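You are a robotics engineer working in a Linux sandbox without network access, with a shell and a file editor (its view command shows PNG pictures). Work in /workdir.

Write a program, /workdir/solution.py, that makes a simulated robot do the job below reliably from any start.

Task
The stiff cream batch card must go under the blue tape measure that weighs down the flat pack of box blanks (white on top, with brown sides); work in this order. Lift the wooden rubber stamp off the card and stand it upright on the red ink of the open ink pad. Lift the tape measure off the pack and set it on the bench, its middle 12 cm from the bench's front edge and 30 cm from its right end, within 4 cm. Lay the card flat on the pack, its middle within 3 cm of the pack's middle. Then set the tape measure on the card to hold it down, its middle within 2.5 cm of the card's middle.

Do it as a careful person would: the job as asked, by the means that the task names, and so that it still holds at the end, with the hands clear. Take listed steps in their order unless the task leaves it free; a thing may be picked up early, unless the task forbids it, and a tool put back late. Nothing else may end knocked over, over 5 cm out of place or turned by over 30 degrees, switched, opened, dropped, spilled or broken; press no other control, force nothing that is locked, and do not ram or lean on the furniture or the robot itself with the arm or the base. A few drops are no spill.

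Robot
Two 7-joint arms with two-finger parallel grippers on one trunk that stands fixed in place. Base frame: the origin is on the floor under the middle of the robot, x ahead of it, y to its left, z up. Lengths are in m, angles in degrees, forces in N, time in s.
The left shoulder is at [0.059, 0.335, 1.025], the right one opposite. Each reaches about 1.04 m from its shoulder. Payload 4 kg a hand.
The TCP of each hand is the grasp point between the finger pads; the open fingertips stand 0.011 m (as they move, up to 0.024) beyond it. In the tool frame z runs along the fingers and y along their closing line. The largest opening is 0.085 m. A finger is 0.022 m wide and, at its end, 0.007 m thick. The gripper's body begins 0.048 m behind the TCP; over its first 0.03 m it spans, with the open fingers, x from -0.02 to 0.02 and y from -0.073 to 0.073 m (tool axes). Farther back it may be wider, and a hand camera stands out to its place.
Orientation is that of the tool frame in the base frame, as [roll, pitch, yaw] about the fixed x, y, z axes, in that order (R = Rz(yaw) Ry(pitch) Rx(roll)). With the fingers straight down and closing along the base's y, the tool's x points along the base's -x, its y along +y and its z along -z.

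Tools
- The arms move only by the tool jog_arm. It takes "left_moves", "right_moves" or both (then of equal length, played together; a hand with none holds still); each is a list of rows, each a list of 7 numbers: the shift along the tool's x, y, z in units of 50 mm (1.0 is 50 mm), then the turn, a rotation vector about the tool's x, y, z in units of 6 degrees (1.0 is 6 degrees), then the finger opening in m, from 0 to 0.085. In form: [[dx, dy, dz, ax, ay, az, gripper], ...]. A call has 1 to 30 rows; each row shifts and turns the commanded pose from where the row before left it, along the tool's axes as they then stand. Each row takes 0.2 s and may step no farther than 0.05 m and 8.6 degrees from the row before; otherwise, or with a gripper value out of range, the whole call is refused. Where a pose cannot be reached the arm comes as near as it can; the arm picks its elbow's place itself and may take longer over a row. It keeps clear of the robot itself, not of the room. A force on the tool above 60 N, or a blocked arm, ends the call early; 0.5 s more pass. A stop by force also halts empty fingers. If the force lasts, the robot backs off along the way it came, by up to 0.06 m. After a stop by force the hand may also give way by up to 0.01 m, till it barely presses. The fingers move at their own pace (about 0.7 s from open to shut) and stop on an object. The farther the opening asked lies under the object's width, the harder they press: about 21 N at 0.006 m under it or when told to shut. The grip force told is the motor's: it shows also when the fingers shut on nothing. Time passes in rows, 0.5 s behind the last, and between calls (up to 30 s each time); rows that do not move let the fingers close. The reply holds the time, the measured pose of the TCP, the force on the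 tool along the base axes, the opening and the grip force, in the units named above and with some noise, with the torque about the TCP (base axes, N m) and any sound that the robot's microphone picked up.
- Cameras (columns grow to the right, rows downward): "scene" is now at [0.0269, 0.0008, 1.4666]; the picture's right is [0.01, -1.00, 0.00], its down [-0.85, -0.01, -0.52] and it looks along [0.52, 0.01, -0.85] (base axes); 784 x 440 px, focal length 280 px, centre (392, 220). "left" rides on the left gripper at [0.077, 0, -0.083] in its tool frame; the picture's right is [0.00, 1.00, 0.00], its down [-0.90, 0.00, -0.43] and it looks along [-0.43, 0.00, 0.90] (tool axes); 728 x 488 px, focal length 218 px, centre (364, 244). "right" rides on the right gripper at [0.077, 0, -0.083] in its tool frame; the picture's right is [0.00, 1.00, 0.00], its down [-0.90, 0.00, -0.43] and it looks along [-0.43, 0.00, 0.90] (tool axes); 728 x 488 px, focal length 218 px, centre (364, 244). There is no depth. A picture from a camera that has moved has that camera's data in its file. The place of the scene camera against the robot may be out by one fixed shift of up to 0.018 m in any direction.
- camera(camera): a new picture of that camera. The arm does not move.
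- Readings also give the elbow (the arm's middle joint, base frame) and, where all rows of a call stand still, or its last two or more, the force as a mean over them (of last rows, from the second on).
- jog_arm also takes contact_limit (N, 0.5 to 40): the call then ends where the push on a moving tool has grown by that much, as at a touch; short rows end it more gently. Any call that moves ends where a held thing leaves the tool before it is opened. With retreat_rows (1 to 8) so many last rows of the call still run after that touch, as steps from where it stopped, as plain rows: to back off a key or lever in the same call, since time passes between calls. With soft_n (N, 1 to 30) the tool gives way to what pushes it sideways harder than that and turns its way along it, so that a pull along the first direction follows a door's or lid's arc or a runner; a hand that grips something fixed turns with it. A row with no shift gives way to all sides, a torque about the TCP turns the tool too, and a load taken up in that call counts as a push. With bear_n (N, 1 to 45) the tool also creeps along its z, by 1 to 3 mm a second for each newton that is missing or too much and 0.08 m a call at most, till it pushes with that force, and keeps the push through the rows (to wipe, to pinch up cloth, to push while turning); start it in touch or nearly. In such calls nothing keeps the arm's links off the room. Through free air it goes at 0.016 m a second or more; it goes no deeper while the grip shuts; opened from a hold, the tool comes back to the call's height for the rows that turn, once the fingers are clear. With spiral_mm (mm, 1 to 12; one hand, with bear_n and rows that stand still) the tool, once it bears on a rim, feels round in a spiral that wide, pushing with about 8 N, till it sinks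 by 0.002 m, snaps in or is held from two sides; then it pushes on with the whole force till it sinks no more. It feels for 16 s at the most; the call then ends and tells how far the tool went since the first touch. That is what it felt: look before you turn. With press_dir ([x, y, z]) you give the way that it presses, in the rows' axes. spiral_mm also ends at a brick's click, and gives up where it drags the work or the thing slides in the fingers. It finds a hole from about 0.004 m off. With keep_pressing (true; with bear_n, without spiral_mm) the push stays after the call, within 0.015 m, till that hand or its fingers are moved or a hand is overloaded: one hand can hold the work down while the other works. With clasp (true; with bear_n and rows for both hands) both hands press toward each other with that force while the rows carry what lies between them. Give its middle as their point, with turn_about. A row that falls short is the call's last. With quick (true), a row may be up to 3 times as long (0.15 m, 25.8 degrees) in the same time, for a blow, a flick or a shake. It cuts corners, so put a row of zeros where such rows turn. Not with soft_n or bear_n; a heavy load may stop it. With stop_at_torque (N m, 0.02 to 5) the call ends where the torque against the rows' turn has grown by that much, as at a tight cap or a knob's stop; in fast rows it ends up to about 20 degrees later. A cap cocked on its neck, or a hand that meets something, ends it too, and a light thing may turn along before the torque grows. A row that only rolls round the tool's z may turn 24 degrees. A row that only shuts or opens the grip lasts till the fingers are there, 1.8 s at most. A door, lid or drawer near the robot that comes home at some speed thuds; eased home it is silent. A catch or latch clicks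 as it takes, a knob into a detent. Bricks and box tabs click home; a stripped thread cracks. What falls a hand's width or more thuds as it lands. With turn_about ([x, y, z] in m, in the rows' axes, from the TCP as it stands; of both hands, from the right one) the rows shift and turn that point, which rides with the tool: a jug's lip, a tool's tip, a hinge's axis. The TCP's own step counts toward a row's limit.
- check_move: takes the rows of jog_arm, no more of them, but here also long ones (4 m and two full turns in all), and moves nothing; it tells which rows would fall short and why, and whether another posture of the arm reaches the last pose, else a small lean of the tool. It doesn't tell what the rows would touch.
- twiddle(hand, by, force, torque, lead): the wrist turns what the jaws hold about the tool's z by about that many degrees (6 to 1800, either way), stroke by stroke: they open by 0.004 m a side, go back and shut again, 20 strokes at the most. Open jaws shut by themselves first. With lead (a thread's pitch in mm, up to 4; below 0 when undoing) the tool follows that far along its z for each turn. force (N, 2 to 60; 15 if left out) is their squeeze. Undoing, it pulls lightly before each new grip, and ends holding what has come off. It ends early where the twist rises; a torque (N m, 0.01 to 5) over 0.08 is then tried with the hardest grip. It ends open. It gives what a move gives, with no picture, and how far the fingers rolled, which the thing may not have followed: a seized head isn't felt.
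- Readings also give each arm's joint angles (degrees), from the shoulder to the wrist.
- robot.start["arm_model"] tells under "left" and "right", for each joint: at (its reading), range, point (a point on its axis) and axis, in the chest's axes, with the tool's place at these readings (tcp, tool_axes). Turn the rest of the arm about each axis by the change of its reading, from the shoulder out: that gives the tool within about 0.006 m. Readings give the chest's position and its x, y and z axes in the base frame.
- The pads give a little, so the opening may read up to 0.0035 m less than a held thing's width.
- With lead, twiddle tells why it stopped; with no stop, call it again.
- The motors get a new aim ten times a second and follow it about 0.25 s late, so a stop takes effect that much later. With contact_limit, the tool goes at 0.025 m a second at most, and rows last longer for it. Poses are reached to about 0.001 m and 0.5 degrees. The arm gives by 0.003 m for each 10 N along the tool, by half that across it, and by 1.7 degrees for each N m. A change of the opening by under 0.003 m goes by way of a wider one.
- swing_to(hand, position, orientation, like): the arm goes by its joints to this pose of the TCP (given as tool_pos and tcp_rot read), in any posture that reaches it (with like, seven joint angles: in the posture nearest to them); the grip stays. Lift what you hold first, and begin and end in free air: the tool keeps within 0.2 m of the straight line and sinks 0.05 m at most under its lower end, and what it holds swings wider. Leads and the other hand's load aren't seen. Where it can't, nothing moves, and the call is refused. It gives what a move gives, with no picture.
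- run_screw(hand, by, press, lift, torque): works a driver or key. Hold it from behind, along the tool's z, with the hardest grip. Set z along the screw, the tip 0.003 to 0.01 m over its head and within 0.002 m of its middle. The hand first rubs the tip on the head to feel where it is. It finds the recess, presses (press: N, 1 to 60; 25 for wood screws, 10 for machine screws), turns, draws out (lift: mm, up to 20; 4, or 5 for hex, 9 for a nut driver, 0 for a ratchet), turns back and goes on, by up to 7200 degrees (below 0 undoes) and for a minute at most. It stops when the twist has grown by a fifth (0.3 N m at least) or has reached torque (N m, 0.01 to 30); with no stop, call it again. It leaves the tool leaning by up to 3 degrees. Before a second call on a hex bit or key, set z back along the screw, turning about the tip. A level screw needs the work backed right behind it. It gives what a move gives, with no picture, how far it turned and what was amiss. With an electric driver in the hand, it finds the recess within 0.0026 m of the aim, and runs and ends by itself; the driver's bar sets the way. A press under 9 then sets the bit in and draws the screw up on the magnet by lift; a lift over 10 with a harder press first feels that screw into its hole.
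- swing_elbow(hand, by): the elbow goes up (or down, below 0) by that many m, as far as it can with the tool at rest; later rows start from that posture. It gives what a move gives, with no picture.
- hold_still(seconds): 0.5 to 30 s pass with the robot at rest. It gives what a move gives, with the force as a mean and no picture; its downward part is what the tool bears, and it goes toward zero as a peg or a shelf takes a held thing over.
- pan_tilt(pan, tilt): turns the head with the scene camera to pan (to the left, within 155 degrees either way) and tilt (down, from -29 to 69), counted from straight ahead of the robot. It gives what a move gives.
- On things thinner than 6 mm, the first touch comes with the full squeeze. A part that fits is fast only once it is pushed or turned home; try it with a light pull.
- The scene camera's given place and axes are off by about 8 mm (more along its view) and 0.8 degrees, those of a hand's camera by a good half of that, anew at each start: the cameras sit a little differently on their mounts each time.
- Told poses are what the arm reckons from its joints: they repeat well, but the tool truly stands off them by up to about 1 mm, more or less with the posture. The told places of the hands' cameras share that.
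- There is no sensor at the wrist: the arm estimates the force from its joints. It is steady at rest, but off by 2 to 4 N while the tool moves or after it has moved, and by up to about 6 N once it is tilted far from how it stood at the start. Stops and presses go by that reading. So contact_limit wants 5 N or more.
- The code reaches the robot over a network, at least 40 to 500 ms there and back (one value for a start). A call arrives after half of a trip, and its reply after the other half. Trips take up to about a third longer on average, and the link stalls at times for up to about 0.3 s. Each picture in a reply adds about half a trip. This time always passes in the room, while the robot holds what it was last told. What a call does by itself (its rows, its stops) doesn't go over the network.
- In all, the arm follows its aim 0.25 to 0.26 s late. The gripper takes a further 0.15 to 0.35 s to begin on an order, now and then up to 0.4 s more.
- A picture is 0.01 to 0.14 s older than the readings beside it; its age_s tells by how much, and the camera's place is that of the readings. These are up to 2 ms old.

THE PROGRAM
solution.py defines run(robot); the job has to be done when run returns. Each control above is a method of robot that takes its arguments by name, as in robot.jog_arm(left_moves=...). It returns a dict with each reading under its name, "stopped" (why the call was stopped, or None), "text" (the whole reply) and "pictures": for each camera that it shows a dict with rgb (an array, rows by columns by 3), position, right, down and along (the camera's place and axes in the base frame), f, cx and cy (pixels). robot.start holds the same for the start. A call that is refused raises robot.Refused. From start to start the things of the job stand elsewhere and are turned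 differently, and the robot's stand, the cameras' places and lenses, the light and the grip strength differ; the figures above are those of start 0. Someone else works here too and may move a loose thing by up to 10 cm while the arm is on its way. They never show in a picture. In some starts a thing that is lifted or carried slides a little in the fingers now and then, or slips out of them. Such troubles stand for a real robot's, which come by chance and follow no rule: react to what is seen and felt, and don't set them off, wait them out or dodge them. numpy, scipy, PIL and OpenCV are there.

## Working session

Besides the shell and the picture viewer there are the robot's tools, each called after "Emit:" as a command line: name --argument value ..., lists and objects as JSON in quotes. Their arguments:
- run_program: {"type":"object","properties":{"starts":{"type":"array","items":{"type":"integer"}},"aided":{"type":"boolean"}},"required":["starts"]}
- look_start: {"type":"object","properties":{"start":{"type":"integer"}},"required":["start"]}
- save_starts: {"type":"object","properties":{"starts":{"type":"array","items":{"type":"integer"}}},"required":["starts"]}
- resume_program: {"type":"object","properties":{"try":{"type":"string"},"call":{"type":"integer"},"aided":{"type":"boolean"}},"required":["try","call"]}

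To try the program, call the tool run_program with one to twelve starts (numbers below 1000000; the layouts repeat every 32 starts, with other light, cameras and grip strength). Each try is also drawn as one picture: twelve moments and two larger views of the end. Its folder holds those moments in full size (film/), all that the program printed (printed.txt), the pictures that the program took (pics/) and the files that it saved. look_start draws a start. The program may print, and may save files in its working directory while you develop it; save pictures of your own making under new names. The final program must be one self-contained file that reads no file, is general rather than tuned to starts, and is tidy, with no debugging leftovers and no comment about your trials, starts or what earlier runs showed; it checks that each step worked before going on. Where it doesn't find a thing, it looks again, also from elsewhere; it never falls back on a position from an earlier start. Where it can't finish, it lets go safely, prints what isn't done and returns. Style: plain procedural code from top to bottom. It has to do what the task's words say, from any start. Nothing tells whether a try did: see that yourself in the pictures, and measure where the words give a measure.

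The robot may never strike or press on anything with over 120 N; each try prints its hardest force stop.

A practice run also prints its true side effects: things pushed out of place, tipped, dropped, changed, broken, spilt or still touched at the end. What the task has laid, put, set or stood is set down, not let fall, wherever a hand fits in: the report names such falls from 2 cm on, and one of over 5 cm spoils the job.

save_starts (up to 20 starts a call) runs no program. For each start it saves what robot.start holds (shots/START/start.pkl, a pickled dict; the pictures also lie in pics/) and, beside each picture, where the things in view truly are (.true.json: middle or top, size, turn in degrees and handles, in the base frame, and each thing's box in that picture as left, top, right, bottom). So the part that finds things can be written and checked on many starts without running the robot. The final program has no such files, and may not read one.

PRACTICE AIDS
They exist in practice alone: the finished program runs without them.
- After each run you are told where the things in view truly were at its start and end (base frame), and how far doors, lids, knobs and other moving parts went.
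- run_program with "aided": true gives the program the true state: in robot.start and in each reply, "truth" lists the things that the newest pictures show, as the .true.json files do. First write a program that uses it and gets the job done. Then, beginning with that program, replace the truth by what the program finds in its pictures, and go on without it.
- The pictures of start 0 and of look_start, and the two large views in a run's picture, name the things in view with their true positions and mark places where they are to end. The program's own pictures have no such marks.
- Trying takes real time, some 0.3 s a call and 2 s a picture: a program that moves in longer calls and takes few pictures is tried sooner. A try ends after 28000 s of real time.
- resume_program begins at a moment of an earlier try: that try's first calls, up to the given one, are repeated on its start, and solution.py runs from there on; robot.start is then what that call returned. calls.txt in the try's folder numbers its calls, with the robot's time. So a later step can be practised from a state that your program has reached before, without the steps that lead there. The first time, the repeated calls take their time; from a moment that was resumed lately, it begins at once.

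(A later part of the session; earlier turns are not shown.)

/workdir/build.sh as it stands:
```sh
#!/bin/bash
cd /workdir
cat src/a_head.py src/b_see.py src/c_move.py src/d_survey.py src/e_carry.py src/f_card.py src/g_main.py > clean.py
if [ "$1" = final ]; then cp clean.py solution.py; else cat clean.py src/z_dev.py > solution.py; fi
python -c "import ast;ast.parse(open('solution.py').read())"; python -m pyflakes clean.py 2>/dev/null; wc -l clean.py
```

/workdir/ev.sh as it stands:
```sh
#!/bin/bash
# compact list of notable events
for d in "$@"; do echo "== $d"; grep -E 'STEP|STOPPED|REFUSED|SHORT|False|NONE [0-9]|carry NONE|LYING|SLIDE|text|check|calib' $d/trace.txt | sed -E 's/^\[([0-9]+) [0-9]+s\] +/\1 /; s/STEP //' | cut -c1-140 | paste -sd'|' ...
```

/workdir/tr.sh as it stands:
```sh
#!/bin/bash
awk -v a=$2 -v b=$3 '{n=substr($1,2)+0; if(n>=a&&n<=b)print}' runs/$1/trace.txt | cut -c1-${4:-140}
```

```bash
cd /workdir && sed -n 800,1130p solution.py
```

```text
        return np.concatenate(seen + [0.5 * x[:12] / np.tile([0.004] * 3 + [0.007] * 3, 2)])

    guess = np.concatenate([np.zeros(12), job["bench"]["at"][2:]] + [job["things"][name]["at"][:2] for name in names])
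    rough = least_squares(misses, guess, loss="soft_l1", f_scale=0.7, x_scale=0.005)
    solved = least_squares(misses, rough.x, loss="cauchy", f_scale=1.0, x_scale=0.005)
    job["mount"] = dict(zip(HANDS, solved.x[:12].reshape(2, 6)))
    rise = (solved.x[12] - job["bench"]["at"][2]) * UP
    for frame in [job["bench"], *job["things"].values()]:
        frame["at"] = frame["at"] + rise
    return np.mean(np.linalg.norm(solved.fun[:-12].reshape(-1, 2), axis=1) < 2.5)


def calibrate(job, views):
    """Correct the cameras by seeing the same things from several sides. Returns all the views, corrected."""
    things = job["things"]
    for hand, neighbour in (("left", "pack"), ("right", "ink")):
        stand_by(job, OTHER[hand])
        for swing_by, lean in CALIBRATION_LOOKS:
            hover_over(job, hand, 0.7 * things["card"]["at"] + 0.3 * things[neighbour]["at"], swing_by, lean, 0.22)
            views = views + [take_view(job, hand)]
    fits = [(view, fit([view], things[name])) for view in views for name in ("card", "pack", "ink")]
    sightings = [(view, thing["name"], to_pixels(view, thing["at"] + SIZE[thing["name"]][2] * UP))
                 for view, thing in fits if thing["likeness"] > LIKENESS_SURE]
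    agreeing = adjust_cameras(job, sightings) if len(sightings) >= 12 else 0.0
    return [mounted(view, job["mount"][view["hand"]]) for view in views], agreeing > 0.8


def map_clutter(job, views):
    """Points that fill whatever else stands on the bench: where no view sees through to the green."""
    open_pixels = []
    for view in views:
        known = silhouette(view, [part for thing in job["things"].values() for part in parts_of(thing)])
        open_pixels.append((view["masks"]["green"] | (cv2.dilate(known, np.ones((7, 7))) > 0)) * view["seen"])
    solid, points = True, [np.zeros(3)]
    for z in np.arange(0.005, 0.27, 0.01):
        grid = grid_of(job["bench"], np.arange(0.03, 0.6, 0.01), np.arange(0.02, 1.2, 0.01), z)
        times_seen = sum(sample(view, view["seen"], grid) > 0.99 for view in views)
        seen_through = sum(sample(view, image, grid) > 0.5 for view, image in zip(views, open_pixels))
        solid = solid & (times_seen >= 2) & (seen_through == 0)
        points += list(grid[solid])
    job["clutter"] = cKDTree(points)


def seen_by_both(job, views, name):
    """The thing where two cameras that are not yet corrected roughly agree on it, or None."""
    best, best_score = None, 2.2 * LIKENESS_NEEDED
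    for view, other in (views, views[::-1]):
        for thing, _ in candidates(job, [view], name):
            again = fit([other], thing)
            if distance(again["at"], thing["at"]) < 0.03 and thing["likeness"] + again["likeness"] > best_score:
                best, best_score = thing, thing["likeness"] + again["likeness"]
    return best


def survey(job):
    """Find the bench and the things, correct the cameras and map what else stands there."""
    for pose in 2 * OVERVIEWS:
        views = overview(job, *pose)
        bench = find_bench(views, job["bench"]["at"][2])
        if bench is None:
            continue
        job["bench"] = bench
        for name in ("pack", "ink", "card"):
            if thing := seen_by_both(job, views, name):
                job["things"][name] = thing
        if len(job["things"]) < 3:
            continue
        views, consistent = calibrate(job, views)
        job["bench"] = find_bench(views, job["bench"]["at"][2]) or bench
        if consistent and all(sight(job, views, name) for name in ("pack", "ink", "card", "stamp", "tape")):
            map_clutter(job, views)
            return
        job["things"] = {}
        stand_by(job, "right")
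    raise GiveUp("cannot make out the bench and the things on it")


# ---------------------------------------------------------------- moving the stamp and the tape measure

LIFT = 0.025
STANDOFF = 0.08                     # where the hand waits to look at a goal that may have been moved
SLIDE_NOTICED = 0.012


def grips_of(thing):
    """The ways to hold the thing: TCP and attitude in its upright frame, its width there and a cost."""
    name = thing["name"]
    length, width, height = SIZE[name]
    if thing["lying"]:
        middle, across = (KNOB_HEIGHT, width) if name == "stamp" else (height / 2, length)
        return [{"point": backed_off(middle * UP, attitude, 0.016), "attitude": attitude, "width": across, "cost": 0.0}
                for lean in (45, 58, 70, 100, 115) for attitude in ((90, -lean, 0), (-90, lean, 0))]
    if name == "stamp":
        ways = [(KNOB_HEIGHT, yaw, width, 0.0) for yaw in range(0, 360, 15)]
    else:
        ways = [(0.04, yaw, length if yaw % 180 else width, 1.5 if yaw % 180 else 0.0) for yaw in range(0, 360, 90)]
    return [{"point": z * UP, "attitude": (yaw, -lean, 0), "width": across, "cost": cost}
            for z, yaw, across, cost in ways for lean in (10, 20, 30, 40, 50)]


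def opening_for(grip):
    return min(grip["width"] + 0.038, 0.085)


def hand_pose(hand, thing, grip):
    thing_axes = (placed(thing, np.eye(3)) - placed(thing, np.zeros(3))).T
    tcp = placed(thing, grip["point"])
    return tcp, easy_attitude(hand, tcp, thing_axes @ tool_axes(grip["attitude"]))


def loaded_balls(grip):
    """The balls of the hand and of the thing that it holds."""
    load = np.array([(-0.016, 0, 0.02), (0.016, 0, 0.02), (-0.014, 0, 0.048), (0.014, 0, 0.048)])
    load = (load - grip["point"]) @ tool_axes(grip["attitude"])
    return np.vstack([hand_balls(opening_for(grip)), np.column_stack([load, [0.02] * 4])])


def way_in(pose):
    return [(backed_off(*pose, 0.1), pose[1]), pose]


def way_down(hand, goal, grip, rise):
    """Short of the goal, from where the camera sees it past the load; over the goal; on it."""
    tcp, attitude = hand_pose(hand, goal, grip)
    over = tcp + rise * UP
    return [(over + goal["standoff"] * heading(attitude[0]), attitude), (over, attitude), (tcp, attitude)]


def plan_transfer(job, name, goals):
    """The hand and the grip that suit both where the thing is and where it is to go."""
    options = []
    for hand in HANDS:
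        for grip in grips_of(job["things"][name]):
            taking = way_in(hand_pose(hand, job["things"][name], grip))
            if not np.isfinite(strain(hand, taking)):
                continue
            cost = grip["cost"] + crowding(job, taking, hand_balls(opening_for(grip)), name)
            for goal in goals:
                putting = way_down(hand, goal, grip, LIFT)
                turn = abs(putting[0][1][0] - taking[0][1][0])
                total = cost + goal["cost"] + strain(hand, taking + putting) + turn / 300
                if np.isfinite(total):
                    total += crowding(job, putting, loaded_balls(grip), name)
                    options.append({"cost": total, "hand": hand, "grip": grip, "path": taking + putting, "goal": goal})
    return choose(job, options)


def holds(job, hand, grip):
    return abs(job["readings"][hand + "_gripper_width"] - grip["width"]) < 0.012


def let_go(job, hand, opening=0.07):
    set_fingers(job, hand, opening)
    move(job, hand, backed_off(tcp_of(job, hand), job["attitude"][hand], 0.08))


def pick_up(job, hand, name, grip):
    """Look once more from just short of the thing, then grip it. Returns whether it is held."""
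    before = job["things"][name]
    job["opening"][hand] = 0.085
    if not travel(job, hand, *way_in(hand_pose(hand, before, grip))[0]):
        return False
    thing = sight(job, [take_view(job, hand)], name)
    if not has_stayed(before, thing):
        return False
    thing["yaw"] = before["yaw"] + wrap(thing["yaw"] - before["yaw"], 180)
    tcp, attitude = hand_pose(hand, thing, grip)
    job["opening"][hand] = opening_for(grip)
    move(job, hand, backed_off(tcp, attitude, 0.055), attitude, step=0.008)
    if not have_moved(job, name):
        move(job, hand, tcp, attitude, step=0.005, contact_limit=9)
    if is_at(job, hand, tcp, attitude, 0.006):
        set_fingers(job, hand, 0.0)
        if holds(job, hand, grip):
            return True
    let_go(job, hand, opening_for(grip))
    return False


def plan_carry(job, hand, name, grip, goals, first_lift):
    """The lowest clear way from where the thing is held to one of the goals."""
    here, attitude = tcp_of(job, hand), job["attitude"][hand]
    options = []
    for goal in goals:
        for rise in LIFT + np.array([0.0, 0.03, 0.07, 0.12]):
            putting = way_down(hand, goal, grip, rise)
            start = np.array([*here[:2], max(here[2] + first_lift, putting[0][0][2])])
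            path = [(start, attitude)] + putting
            cost = goal["cost"] + strain(hand, path) + abs(putting[0][1][0] - attitude[0]) / 300 + 6 * rise
            if cost < MOST_COST:
                cost += crowding(job, steps_along(job, hand, path, 0.03, 15.0)[1:-1], loaded_balls(grip), name)
            if cost < MOST_COST:
                options.append({"cost": cost, "hand": hand, "path": path, "goal": goal})
    options.sort(key=lambda option: option["cost"])
    return next((option for option in options[:20] if can_follow(job, hand, option["path"])), None)


def slide_of(job, hand, name, grip):
    """How far the held thing has slid down in the fingers, going by its outline between them."""
    tcp, axes = tool_pose(job["readings"], hand)
    parts = [tcp + (part - grip["point"]) @ tool_axes(grip["attitude"]) @ axes.T for part in PARTS[name]]
    pieces = [cut_out(take_view(job, hand), name, parts)]
    ahead = heading(job["attitude"][hand][0])
    shifts = [forth * ahead - down * UP for down in np.arange(0, 0.051, 0.005) for forth in np.arange(-3, 4) * 0.004]
    return -max(shifts, key=lambda shift: overlap(pieces, [part + shift for part in parts]))[2]


def follow(job, hand, name, grip, path):
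    """Carry the thing along the path in short stages. Returns whether it came through sitting as it was gripped.

    If it slides, the hand rises by as much and the grip is corrected.
    """
    poses = steps_along(job, hand, path, 0.014, 5.0)
    for first in range(0, len(poses) - 1, 3):
        if play(job, hand, poses[first:first + 4]) or not holds(job, hand, grip):
            return False
        slide = slide_of(job, hand, name, grip)
        if slide > SLIDE_NOTICED:
            thing_axes = tool_pose(job["readings"], hand)[1] @ tool_axes(grip["attitude"]).T
            grip["point"] = grip["point"] + slide * UP @ thing_axes
            move(job, hand, tcp_of(job, hand) + slide * UP, step=0.012)
            return False
    return True


def carry(job, hand, name, grip, goals_of, watched):
    """Bring the held thing over a goal, checking on the way that the goal is still there. Returns the goal.

    A doubt from the last look, which is a distant one, is not heeded again once a closer look has cleared it.
    """
    first_lift, doubted = LIFT + (0.06 if job["things"][name]["lying"] else 0.0), None
    for _ in range(6):
        plan = holds(job, hand, grip) and plan_carry(job, hand, name, grip, goals_of(job), first_lift)
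        if not plan:
            break
        first_lift = 0.0
        if not follow(job, hand, name, grip, plan["path"][:2]):
            continue
        views = [take_view(job, hand)]
        for other in watched:
            sight(job, views, other)
        goal = min(goals_of(job), key=lambda g: distance(g["at"], plan["goal"]["at"])
                   + abs(wrap(g["yaw"] - plan["goal"]["yaw"])) / 1000)
        tcp, attitude = hand_pose(hand, goal, grip)
        attitude[0] = job["attitude"][hand][0] + wrap(attitude[0] - job["attitude"][hand][0])
        over = np.array([*tcp[:2], plan["path"][2][0][2]])
        if has_stayed(plan["goal"], goal) and follow(job, hand, name, grip, [(over, attitude)]):
            if has_stayed(goal, doubted) or not have_moved(job, *watched):
                return goal
            doubted = goal
    return None


def touch_down(job, hand, lowest):
    """Lower the hand until it, or what it holds, rests on something."""
    for _ in range(4):
        start = tcp_of(job, hand)
        move(job, hand, np.array([*start[:2], lowest]), step=0.002, contact_limit=5)
        if start[2] - tcp_of(job, hand)[2] < 0.003:
            break


def transfer(job, name, places_of, watched):
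    """One try at setting the thing on one of its places; ends with a look at it.

    Failing that, it is stood where it is or, if it has fallen over, laid where it can be taken better.
    """
    thing = job["things"][name]
    retreats = [upright_at(name, thing["at"], thing["yaw"] + turn, 1.5 if thing["lying"] else 4.0)
                for turn in range(0, 360, 45)]
    if thing["lying"]:
        retreats += [dict(upright_at(name, tape_spot(job), yaw, 2.5), lying=True) for yaw in (210, 270, 330)]
    plan = plan_transfer(job, name, places_of(job) + (retreats if thing["lying"] else []))
    if plan and pick_up(job, plan["hand"], name, plan["grip"]):
        hand, grip = plan["hand"], plan["grip"]
        goal = (carry(job, hand, name, grip, lambda job: places_of(job) + retreats, watched)
                or carry(job, hand, name, grip, lambda job: retreats, ()))
        if holds(job, hand, grip):
            touch_down(job, hand, job["bench"]["at"][2] + 0.02)
        job["things"][name] = goal or dict(thing, at=tcp_of(job, hand) - grip["point"][2] * UP)
        let_go(job, hand, opening_for(grip))
    find(job, name)


def upright_at(name, at, yaw, cost, standoff=0.0):
    return {"name": name, "at": at, "yaw": yaw, "lying": False, "cost": cost, "standoff": standoff}


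def places_on_ink(job):
    ink = job["things"]["ink"]
    return [upright_at("stamp", ink["at"] + SIZE["ink"][2] * UP, ink["yaw"] + turn, 0.0, STANDOFF) for turn in (0, 180)]


def tape_spot(job):
    return from_frame(job["bench"], [*TAPE_SPOT, 0.0])


def places_aside(job):
    shifts = [np.zeros(3)] + [0.018 * heading(a) for a in range(0, 360, 90)]
    return [upright_at("tape", tape_spot(job) + shift, yaw, 30 * np.linalg.norm(shift))
            for shift in shifts for yaw in range(0, 360, 30)]


def places_on_card(job):
    card = job["things"]["card"]
    turns = range(0, 360, 30) if rests_on(card, job["things"]["pack"]) else ()
    return [upright_at("tape", card["at"], card["yaw"] + turn, abs(wrap(turn, 180)) / 150, STANDOFF) for turn in turns]


# ---------------------------------------------------------------- moving the card

CARD_INSET = 0.014                  # how far inside the bench's edge the card's middle is pushed
RUN_UP = 0.012                      # how far from the card's edge the fingers come down
PINCH_BEARING = 68                  # of the level fingers, from the bench's back towards its left
PINCH_DEPTH = 0.025
LAYING_TILT = 15


def outline_of(card):
    corners = placed(card, PARTS["card"][0][:4])
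    return np.vstack([np.linspace(a, b, 60) for a, b in zip(corners, np.roll(corners, 1, axis=0))])


def ways_to_push(job, stroke, opening, leans, cost=0.0):
    """The hands' paths for taking the two fingertips' front corners through (point, bearing) pairs.

    A positive lean has the fingers pointing against the push, so that they cannot ride up on the card.
    """
    first_point, first_bearing = stroke[0]
    for hand in HANDS:
        for lean in leans:
```

```bash
cd /workdir && sed -n 1130,1444p solution.py
```

```text
        for lean in leans:
            for way in ((first_bearing, -lean, 0), (first_bearing + 180, lean, 0)):
                path = []
                for point, bearing in stroke:
                    attitude = easy_attitude(hand, first_point, tool_axes(way)) + [bearing - first_bearing, 0, 0]
                    across, _, along = tool_axes(attitude).T
                    front = across * np.sign(across @ heading(bearing))
                    path.append((point - tip_length(opening) * along - FINGER_HALF_WIDTH * front, attitude))
                path = [(path[0][0] + 0.07 * UP, path[0][1])] + path
                total = cost + strain(hand, path) + crowding(job, path, hand_balls(opening)) + abs(lean) / 40
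                yield {"cost": total, "hand": hand, "opening": opening, "path": path[:2] + path[-1:],
                       "stroke": path[1:]}


def reach_card(job, plan):
    """Bring the fingertips just over the start of the push. Returns whether the card is still where it was."""
    hand = plan["hand"]
    job["opening"][hand] = plan["opening"]
    if not travel(job, hand, *plan["path"][0]) or have_moved(job, "card"):
        return False
    move(job, hand, plan["stroke"][0][0] + 0.014 * UP, step=0.005, contact_limit=9)
    return not have_moved(job, "card")


def obstruction(job, points):
    """A cost for how near anything but the card stands to these points."""
    gaps = [gap_to(thing, points) for name, thing in job["things"].items() if name != "card"]
    return 250 * max(0.018 - np.min(gaps + [job["clutter"].query(points)[0]]), 0.0)


def course_to_edge(job):
    """Middles and bearings that take the card out over the bench's front, squaring it on the way."""
    bench, card = job["bench"], job["things"]["card"]
    skew = wrap(card["yaw"] - bench["yaw"] - 90, 180)
    bearing, middle, swung = bench["yaw"] + 180 + skew, card["at"], 0.0
    course = [(middle, bearing)]
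    while abs(swung) < 30 and (room := in_frame(bench, middle)[0] - CARD_INSET - 0.0005 * abs(swung)) > 0.0005:
        turn = np.clip(skew - swung, -3, 3)
        bearing, swung = bearing - turn, swung + turn
        middle = middle + min(room, 0.004) * heading(bearing)
        course.append((middle, bearing))
    return course


def pushes_along(job, course, behind, openings, cost):
    """The ways to push the card along a course by the edge that is so far behind its middle.

    The fingers may be shifted along that edge to come down on bare bench; the middle stays between them.
    """
    (middle, bearing), (last_middle, last_bearing) = course[0], course[-1]
    card = job["things"]["card"]
    outcome = dict(card, at=last_middle, yaw=card["yaw"] + last_bearing - bearing)
    for opening in openings:
        for shift in (0.0, opening / 4, -opening / 4):
            stroke = [(at - behind * heading(yaw) + shift * heading(yaw + 90), yaw)
                      for at, yaw in [(middle - RUN_UP * heading(bearing), bearing)] + course]
            landing = grid_of({"at": stroke[0][0], "yaw": bearing}, np.array([0, -1, -2]) * FINGER_HALF_WIDTH,
                              np.array([1, -1]) * (opening / 2 + 0.004), 0.005).reshape(-1, 3)
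            total = cost + obstruction(job, landing) + 15 * abs(shift) + 30 * (openings[0] - opening)
            for way in ways_to_push(job, stroke, opening, (8, 16, 24, 32), total):
                yield dict(way, landing=landing, outcome=outcome, bearing=last_bearing)


def plan_bench_push(job):
    """A push to the bench's front or, if there is no room behind the card, one to a side where there is."""
    card, (length, width, _) = job["things"]["card"], SIZE["card"]
    course = course_to_edge(job)
    options = list(pushes_along(job, course, width / 2, (0.07, 0.05, 0.03), 0.0))
    for bearing in (card["yaw"], card["yaw"] + 180):
        for far in (0.03, 0.06, 0.09):
            end = card["at"] + far * heading(bearing)
            behind = grid_of({"at": end, "yaw": course[0][1]}, np.linspace(-0.072, -0.05, 3),
                             np.linspace(-0.02, 0.02, 5), 0.005)
            cost = 2.5 + 5 * far + obstruction(job, behind) + obstruction(job, outline_of(dict(card, at=end)))
            if in_frame(job["bench"], end)[0] > 2 * CARD_INSET:
                options += pushes_along(job, [(card["at"], bearing), (end, bearing)], length / 2, (0.04,), cost)
    return choose(job, options)


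def push_card_to_edge(job):
    """One push with the fingertips pressed on the bench. Whatever they land on instead is noted."""
    plan = plan_bench_push(job)
    if plan and reach_card(job, plan):
        hand, (start, attitude) = plan["hand"], plan["stroke"][0]
        touch_down(job, hand, start[2] - 0.01)
        height = tcp_of(job, hand)[2]
        if abs(height - start[2]) < 0.006:
            path = [(np.array([*tcp[:2], height]), angles) for tcp, angles in plan["stroke"][1:]]
            pressing = {"bear_n": 8, "press_dir": (-UP @ tool_axes(attitude)).tolist()}
            play(job, hand, steps_along(job, hand, path, 0.006, 4.0), **pressing)
            move(job, hand, *path[-1], step=0.003, **pressing)         # makes up for the arm's give
            job["things"]["card"] = plan["outcome"]
            move(job, hand, tcp_of(job, hand) - RUN_UP * heading(plan["bearing"]) + 0.004 * UP)
        else:
            job["clutter"] = cKDTree(np.vstack([job["clutter"].data, plan["landing"]]))
        move(job, hand, tcp_of(job, hand) + 0.06 * UP)
    find_card(job)


def worst_overhang(job):
    """How far the card sticks out over a side of the pack; that side's bearing and distance from the middle."""
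    pack, card = job["things"]["pack"], job["things"]["card"]
    sides = [(pack["yaw"] + 90 * k, SIZE["pack"][k % 2] / 2) for k in range(4)]
    return max((((outline_of(card) - pack["at"]) @ heading(yaw)).max() - half, yaw, half) for yaw, half in sides)


def push_card_onto_pack(job):
    """Push the edge that sticks out most until it is flush with the pack's side."""
    pack, card = job["things"]["pack"], job["things"]["card"]
    overhang, bearing, half = worst_overhang(job)
    outwards = heading(bearing)
    side = card["at"] + (half - (card["at"] - pack["at"]) @ outwards) * outwards - 0.008 * UP
    stroke = [(side + gap * outwards, bearing + 180) for gap in (overhang + RUN_UP, 0.003)]
    plan = choose(job, ways_to_push(job, stroke, 0.04, (-24, -12, 0, 12, 24)))
    if plan and reach_card(job, plan):
        hand = plan["hand"]
        if not move(job, hand, *plan["stroke"][0], step=0.005, contact_limit=9):
            move(job, hand, *plan["stroke"][1], step=0.004, contact_limit=9)
            move(job, hand, tcp_of(job, hand) + 0.008 * outwards)
        move(job, hand, tcp_of(job, hand) + 0.07 * UP)
    find_card(job)


def pinch_pose(job):
    """The level right hand with its fingers on the card's overhanging corner, just clear of the bench."""
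    outline = in_frame(job["bench"], outline_of(job["things"]["card"]))
    right_end = outline[outline[:, 0] < -0.01, 1].min()
    slant = 2 * FINGER_HALF_WIDTH * heading(PINCH_BEARING)[0]
    corner = from_frame(job["bench"], [-0.005, right_end + PINCH_DEPTH - slant, 0.002])
    attitude = np.array([job["bench"]["yaw"] + PINCH_BEARING - 90, 0.0, 90.0])
    return backed_off(corner - FINGER_HALF_WIDTH * heading(attitude[0]), attitude, tip_length(0.0)), attitude


def laying_pose(job, card):
    """The hand's pose with the held card's far end on the pack and the fingers beside the pack's end."""
    pack = job["things"]["pack"]
    turn = turned(wrap(pack["yaw"] - card["yaw"], 180))
    axes, offset = turn @ tool_axes(job["attitude"]["right"]), turn @ (tcp_of(job, "right") - card["at"])
    along = heading(pack["yaw"]) * np.sign(heading(pack["yaw"]) @ axes[:, 2])
    tips = (offset + tip_length(0.0) * axes[:, 2]) @ along + FINGER_HALF_WIDTH * abs(axes[:, 0] @ along)
    middle = pack["at"] - (SIZE["pack"][0] / 2 + 0.013 + tips) * along + (SIZE["pack"][2] + 0.002) * UP
    far_end = middle + SIZE["card"][0] / 2 * along
    tilt = Rotation.from_rotvec(LAYING_TILT * np.cross(UP, along), degrees=True).as_matrix()
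    return far_end + tilt @ (middle + offset - far_end), attitude_of(tilt @ axes, job["attitude"]["right"][0]), along


def pinch_card(job):
    """Take the card by its corner while the left hand watches. Returns whether the fingers shut on it."""
    tcp, attitude = pinch_pose(job)
    job["opening"]["right"] = 0.04
    if move(job, "right", backed_off(tcp, attitude, 0.05), attitude, step=0.02) or have_moved(job, "card"):
        return False
    move(job, "right", tcp, attitude, step=0.005, contact_limit=9)
    if not is_at(job, "right", tcp, attitude) or have_moved(job, "card"):
        move(job, "right", backed_off(tcp, attitude, 0.05))
        return False
    set_fingers(job, "right", 0.0)
    return True


def lay_card(job):
    """Carry the pinched card to the pack and let it down there by opening the fingers."""
    card, pinched_at = job["things"]["card"], tcp_of(job, "right")
    height = top_of(job["things"]["pack"]) + 0.05
    halfway = np.array([*(pinched_at + laying_pose(job, card)[0])[:2] / 2, height])
    path = [(np.array([*pinched_at[:2], height]), job["attitude"]["right"]), (halfway, job["attitude"]["right"])]
    lost = play(job, "right", steps_along(job, "right", path, 0.012, 4.0))
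    card = dict(card, at=card["at"] + tcp_of(job, "right") - pinched_at + 0.002 * UP)
    job["things"]["card"] = card
    if lost:
        return
    view = take_view(job, "left")
    sight(job, [view], "pack")
    held = fit([view], fit([view], card))
    if held["likeness"] > LIKENESS_NEEDED:
        card = held
    tcp, attitude, along = laying_pose(job, card)
    path = [(np.array([*tcp[:2], height]), attitude), (tcp, attitude)]
    lost = play(job, "right", steps_along(job, "right", path, 0.01, 3.0))
    job["things"]["card"] = dict(card, at=tcp_of(job, "right") + SIZE["card"][0] / 2 * along)
    if not lost:
        still = [[0.0] * 6 + [opening] for opening in np.linspace(0.006, 0.08, 12).tolist() + [0.08] * 3]
        job["readings"], job["opening"]["right"] = job["robot"].jog_arm(right_moves=still), 0.08
        move(job, "right", tcp - 0.05 * along, step=0.01)


def lift_card_onto_pack(job):
    """One try at pinching the overhanging card and laying it on the pack."""
    tcp, attitude = pinch_pose(job)
    entry = backed_off(tcp, attitude, 0.05) + 0.1 * UP
    for hand in HANDS:
        stand_by(job, hand)
    if swing(job, "right", entry, attitude, PINCH_POSTURE):
        hover_over(job, "left", (job["things"]["card"]["at"] + job["things"]["pack"]["at"]) / 2, 45, 30, 0.28)
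        if pinch_card(job):
            lay_card(job)
        here = tcp_of(job, "right")
        job["opening"]["right"] = 0.08
        path = [(np.array([*here[:2], entry[2] + 0.01]), job["attitude"]["right"]), (entry, attitude)]
        play(job, "right", steps_along(job, "right", path, 0.025, 5.0))
    stand_by(job, "right")
    find_card(job)


def find_card(job):
    """Find the card and, while it lies bare on the bench, note its print."""
    view = find(job, "card")
    card = job["things"]["card"]
    if not rests_on(card, job["things"]["pack"]):
        job["print"] = print_on(view, card, *(round(500 * side) - 5 for side in SIZE["card"][:2]))[0]


# ---------------------------------------------------------------- the job

MOST_TRIES = 7


def stamp_is_on_ink(job):
    stamp, ink = job["things"]["stamp"], job["things"]["ink"]
    return rests_on(stamp, ink) and all(is_over(ink, corner, -0.002) for corner in parts_of(stamp)[0])


def tape_is_aside(job):
    tape = job["things"]["tape"]
    return np.linalg.norm(tape["at"] - tape_spot(job)) < 0.03 and not tape["lying"]


def tape_is_on_card(job):
    tape, card = job["things"]["tape"], job["things"]["card"]
    return rests_on(tape, card) and distance(tape["at"], card["at"]) < 0.017


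def card_is_on_pack(job):
    """A card that offers no edge to push, being flush or weighed down, is given more leeway."""
    card, pack = job["things"]["card"], job["things"]["pack"]
    settled = tape_is_on_card(job) or worst_overhang(job)[0] < 0.005
    return rests_on(card, pack) and distance(card["at"], pack["at"]) < (0.028 if settled else 0.022)


def stand_stamp_on_ink(job):
    transfer(job, "stamp", places_on_ink, ("ink",))


def set_tape_aside(job):
    transfer(job, "tape", places_aside, ())


def set_tape_on_card(job):
    transfer(job, "tape", places_on_card, ("pack", "card"))


def next_step(job):
    """What to do next, going by where the things were last seen; None when the job is done."""
    card = job["things"]["card"]
    if not stamp_is_on_ink(job):
        return stand_stamp_on_ink
    if card_is_on_pack(job):
        return None if tape_is_on_card(job) else set_tape_on_card
    if not tape_is_aside(job):
        return set_tape_aside
    if job["print"] is None:
        return find_card
    if rests_on(card, job["things"]["pack"]):
        return push_card_onto_pack
    if in_frame(job["bench"], card["at"])[0] > CARD_INSET + 0.004:
        return push_card_to_edge
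    return lift_card_onto_pack


def work(job):
    """Take step after step; each ends with a look, so that one that went wrong comes up again."""
    tries = {}
    while step := next_step(job):
        tries[step] = tries.get(step, 0) + 1
        if tries[step] > MOST_TRIES:
            raise GiveUp("could not " + step.__name__.replace("_", " "))
        for hand in HANDS:
            if is_contorted(job, hand):
                stand_by(job, hand)
        step(job)
        if next_step(job) is None:
            find(job, "stamp")


def report(job):
    checks = {"the stamp on the ink": stamp_is_on_ink, "the card on the pack": card_is_on_pack,
              "the tape measure on the card": tape_is_on_card}
    undone = [words for words, check in checks.items() if len(job["things"]) < len(SIZE) or not check(job)]
    print("Not done: " + "; ".join(undone) + "." if undone else "Done.")


def run(robot):
    job = {
        "robot": robot,
        "readings": robot.start,
        "attitude": {hand: attitude_of(tool_pose(robot.start, hand)[1], 140 * SIDE[hand]) for hand in HANDS},
        "opening": {hand: 0.085 for hand in HANDS},
        "mount": {hand: np.zeros(6) for hand in HANDS},
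        "bench": {"at": USUAL_BENCH_HEIGHT * UP, "yaw": 0.0},
        "things": {},
        "clutter": cKDTree([np.zeros(3)]),
        "print": None,
        "tried": [],
    }
    try:
        survey(job)
        work(job)
    except (GiveUp, robot.Refused) as reason:
        print("Stopped:", reason)
    for hand in HANDS:
        if job["opening"][hand] == 0.0:
            touch_down(job, hand, job["bench"]["at"][2] + 0.02)
            let_go(job, hand)
        stand_by(job, hand)
    report(job)
```

```bash
cd /workdir && sed -i 's/"path": taking + putting, "goal": goal})/"path": taking + putting})/' src/e_carry.py && grep -n 'taking + putting' src/e_carry.py && ./build.sh final && ./ev.sh runs/027_start79 runs/027_start80 runs/027_start82 runs/027_start85 | cut -c1-900
```

```text
64:                total = cost + goal["cost"] + strain(hand, taking + putting) + turn / 300
67:                    options.append({"cost": total, "hand": hand, "grip": grip, "path": taking + putting})
1444 clean.py
== runs/027_start79
18 calib 19 1.0 z 0.7816|18 stand_stamp_on_ink|58 set_tape_aside|70 SLIDE 0.03|109 push_card_to_edge|124 lift_card_onto_pack|146 push_card_onto_pack|161 set_tape_on_card|191 set_tape_on_card
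== runs/027_start80
18 calib 18 1.0 z 0.7768|18 stand_stamp_on_ink|60 set_tape_aside|105 push_card_to_edge|120 lift_card_onto_pack|126 pinch False 0.0405 [1.1, -0.5, 2.1]|132 push_card_to_edge|147 lift_card_onto_pack|170 push_card_onto_pack|185 push_card_onto_pack|198 set_tape_on_card
== runs/027_start82
19 calib 21 0.9 z 0.7802|19 stand_stamp_on_ink|53 set_tape_aside|97 push_card_to_edge|112 lift_card_onto_pack|118 pinch False 0.0404 [0.6, 1.1, -0.1]|124 push_card_to_edge|139 lift_card_onto_pack|161 push_card_onto_pack|176 set_tape_on_card
== runs/027_start85
18 calib 21 1.0 z 0.7788|18 stand_stamp_on_ink|54 set_tape_aside|98 push_card_to_edge|113 lift_card_onto_pack|135 push_card_onto_pack|150 set_tape_on_card|169 set_tape_on_card
```

```bash
cd /workdir && ./tr.sh 027_start79 161 200 | cut -c1-220 | head -60; echo ------; ./tr.sh 027_start85 150 175 | cut -c1-220 | head -50
```

```text
[161 298s]    sight pack 2 [0.65  0.25  0.782] 90 L=0.99 err [0 0] 0
[161 298s]    sight card 2 [0.655 0.26  0.822] 90 L=0.96 err [-1  1] 0
[161 298s] STEP set_tape_on_card
[162 298s]    choose left 2.77 [120. -30.   0.] [120. -30.   0.]  [ 0.618 -0.249  0.822]
[164 307s]    sight tape left [ 0.619 -0.249  0.782] 120 L=0.82 err [-1  2] 0
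[167 310s]    sight tape 2 [ 0.619 -0.25   0.782] 121 L=0.79 err [-1  1] 1
[169 317s]    pick_up True 0.032
[170 317s]    carry 1.22 rise 0.025 [120. -30.   0.]
[189 340s]    truth tape m [0.62  0.    0.813] yaw -59.0 d [  2  32 -66] tilt 1
[189 340s]    sight tape left [0.619 0.001 0.782] 120 L=0.76 err [-1  1] -1
[191 343s]    sight tape 2 [0.619 0.002 0.782] 121 L=0.83 err [-1  2] -0
[191 343s] STEP set_tape_on_card
[192 343s]    choose left 2.31 [121. -10.   0.] [120. -10.   0.]  [0.619 0.002 0.822]
[194 347s]    sight tape left [0.62  0.    0.782] 121 L=0.84 err [0 0] -0
[197 349s]    sight tape 2 [ 0.62  -0.     0.782] 121 L=0.87 err [0 0] -0
[199 356s]    pick_up True 0.032
[200 356s]    carry 0.66 rise 0.025 [120. -10.   0.]
------
[150 256s]    sight pack 2 [0.601 0.25  0.779] 90 L=1.00 err [1 0] -0
[150 256s]    sight card 2 [0.602 0.236 0.819] 90 L=0.94 err [1 0] -0
[150 256s] STEP set_tape_on_card
[152 262s]    choose right 2.6 [-179.  -30.    0.] [-120.  -30.    0.]  [ 0.575 -0.251  0.819]
[154 266s]    sight tape right [ 0.576 -0.251  0.779] 1 L=0.79 err [-2 -1] 1
[157 268s]    sight tape 2 [ 0.575 -0.251  0.779] 3 L=0.75 err [-3 -1] 3
[159 274s]    pick_up True 0.032
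[160 274s]    carry 0.95 rise 0.025 [-120.  -30.    0.]
[167 282s]    truth tape m [ 0.595 -0.253  0.813] yaw 180.0 d [ 17  -2 -39] tilt 1
[167 282s]    sight tape right [ 0.593 -0.253  0.779] 1 L=0.78 err [-2  0] 1
[169 286s]    sight tape 2 [ 0.593 -0.253  0.779] 2 L=0.73 err [-2  0] 2
[169 286s] STEP set_tape_on_card
[170 286s]    choose right 2.59 [-178.  -30.    0.] [-120.  -30.    0.]  [ 0.593 -0.253  0.819]
[172 290s]    sight tape right [ 0.594 -0.253  0.779] 0 L=0.79 err [-1  0] 0
[175 292s]    sight tape 2 [ 0.593 -0.254  0.779] 2 L=0.75 err [-2 -1] 2
```

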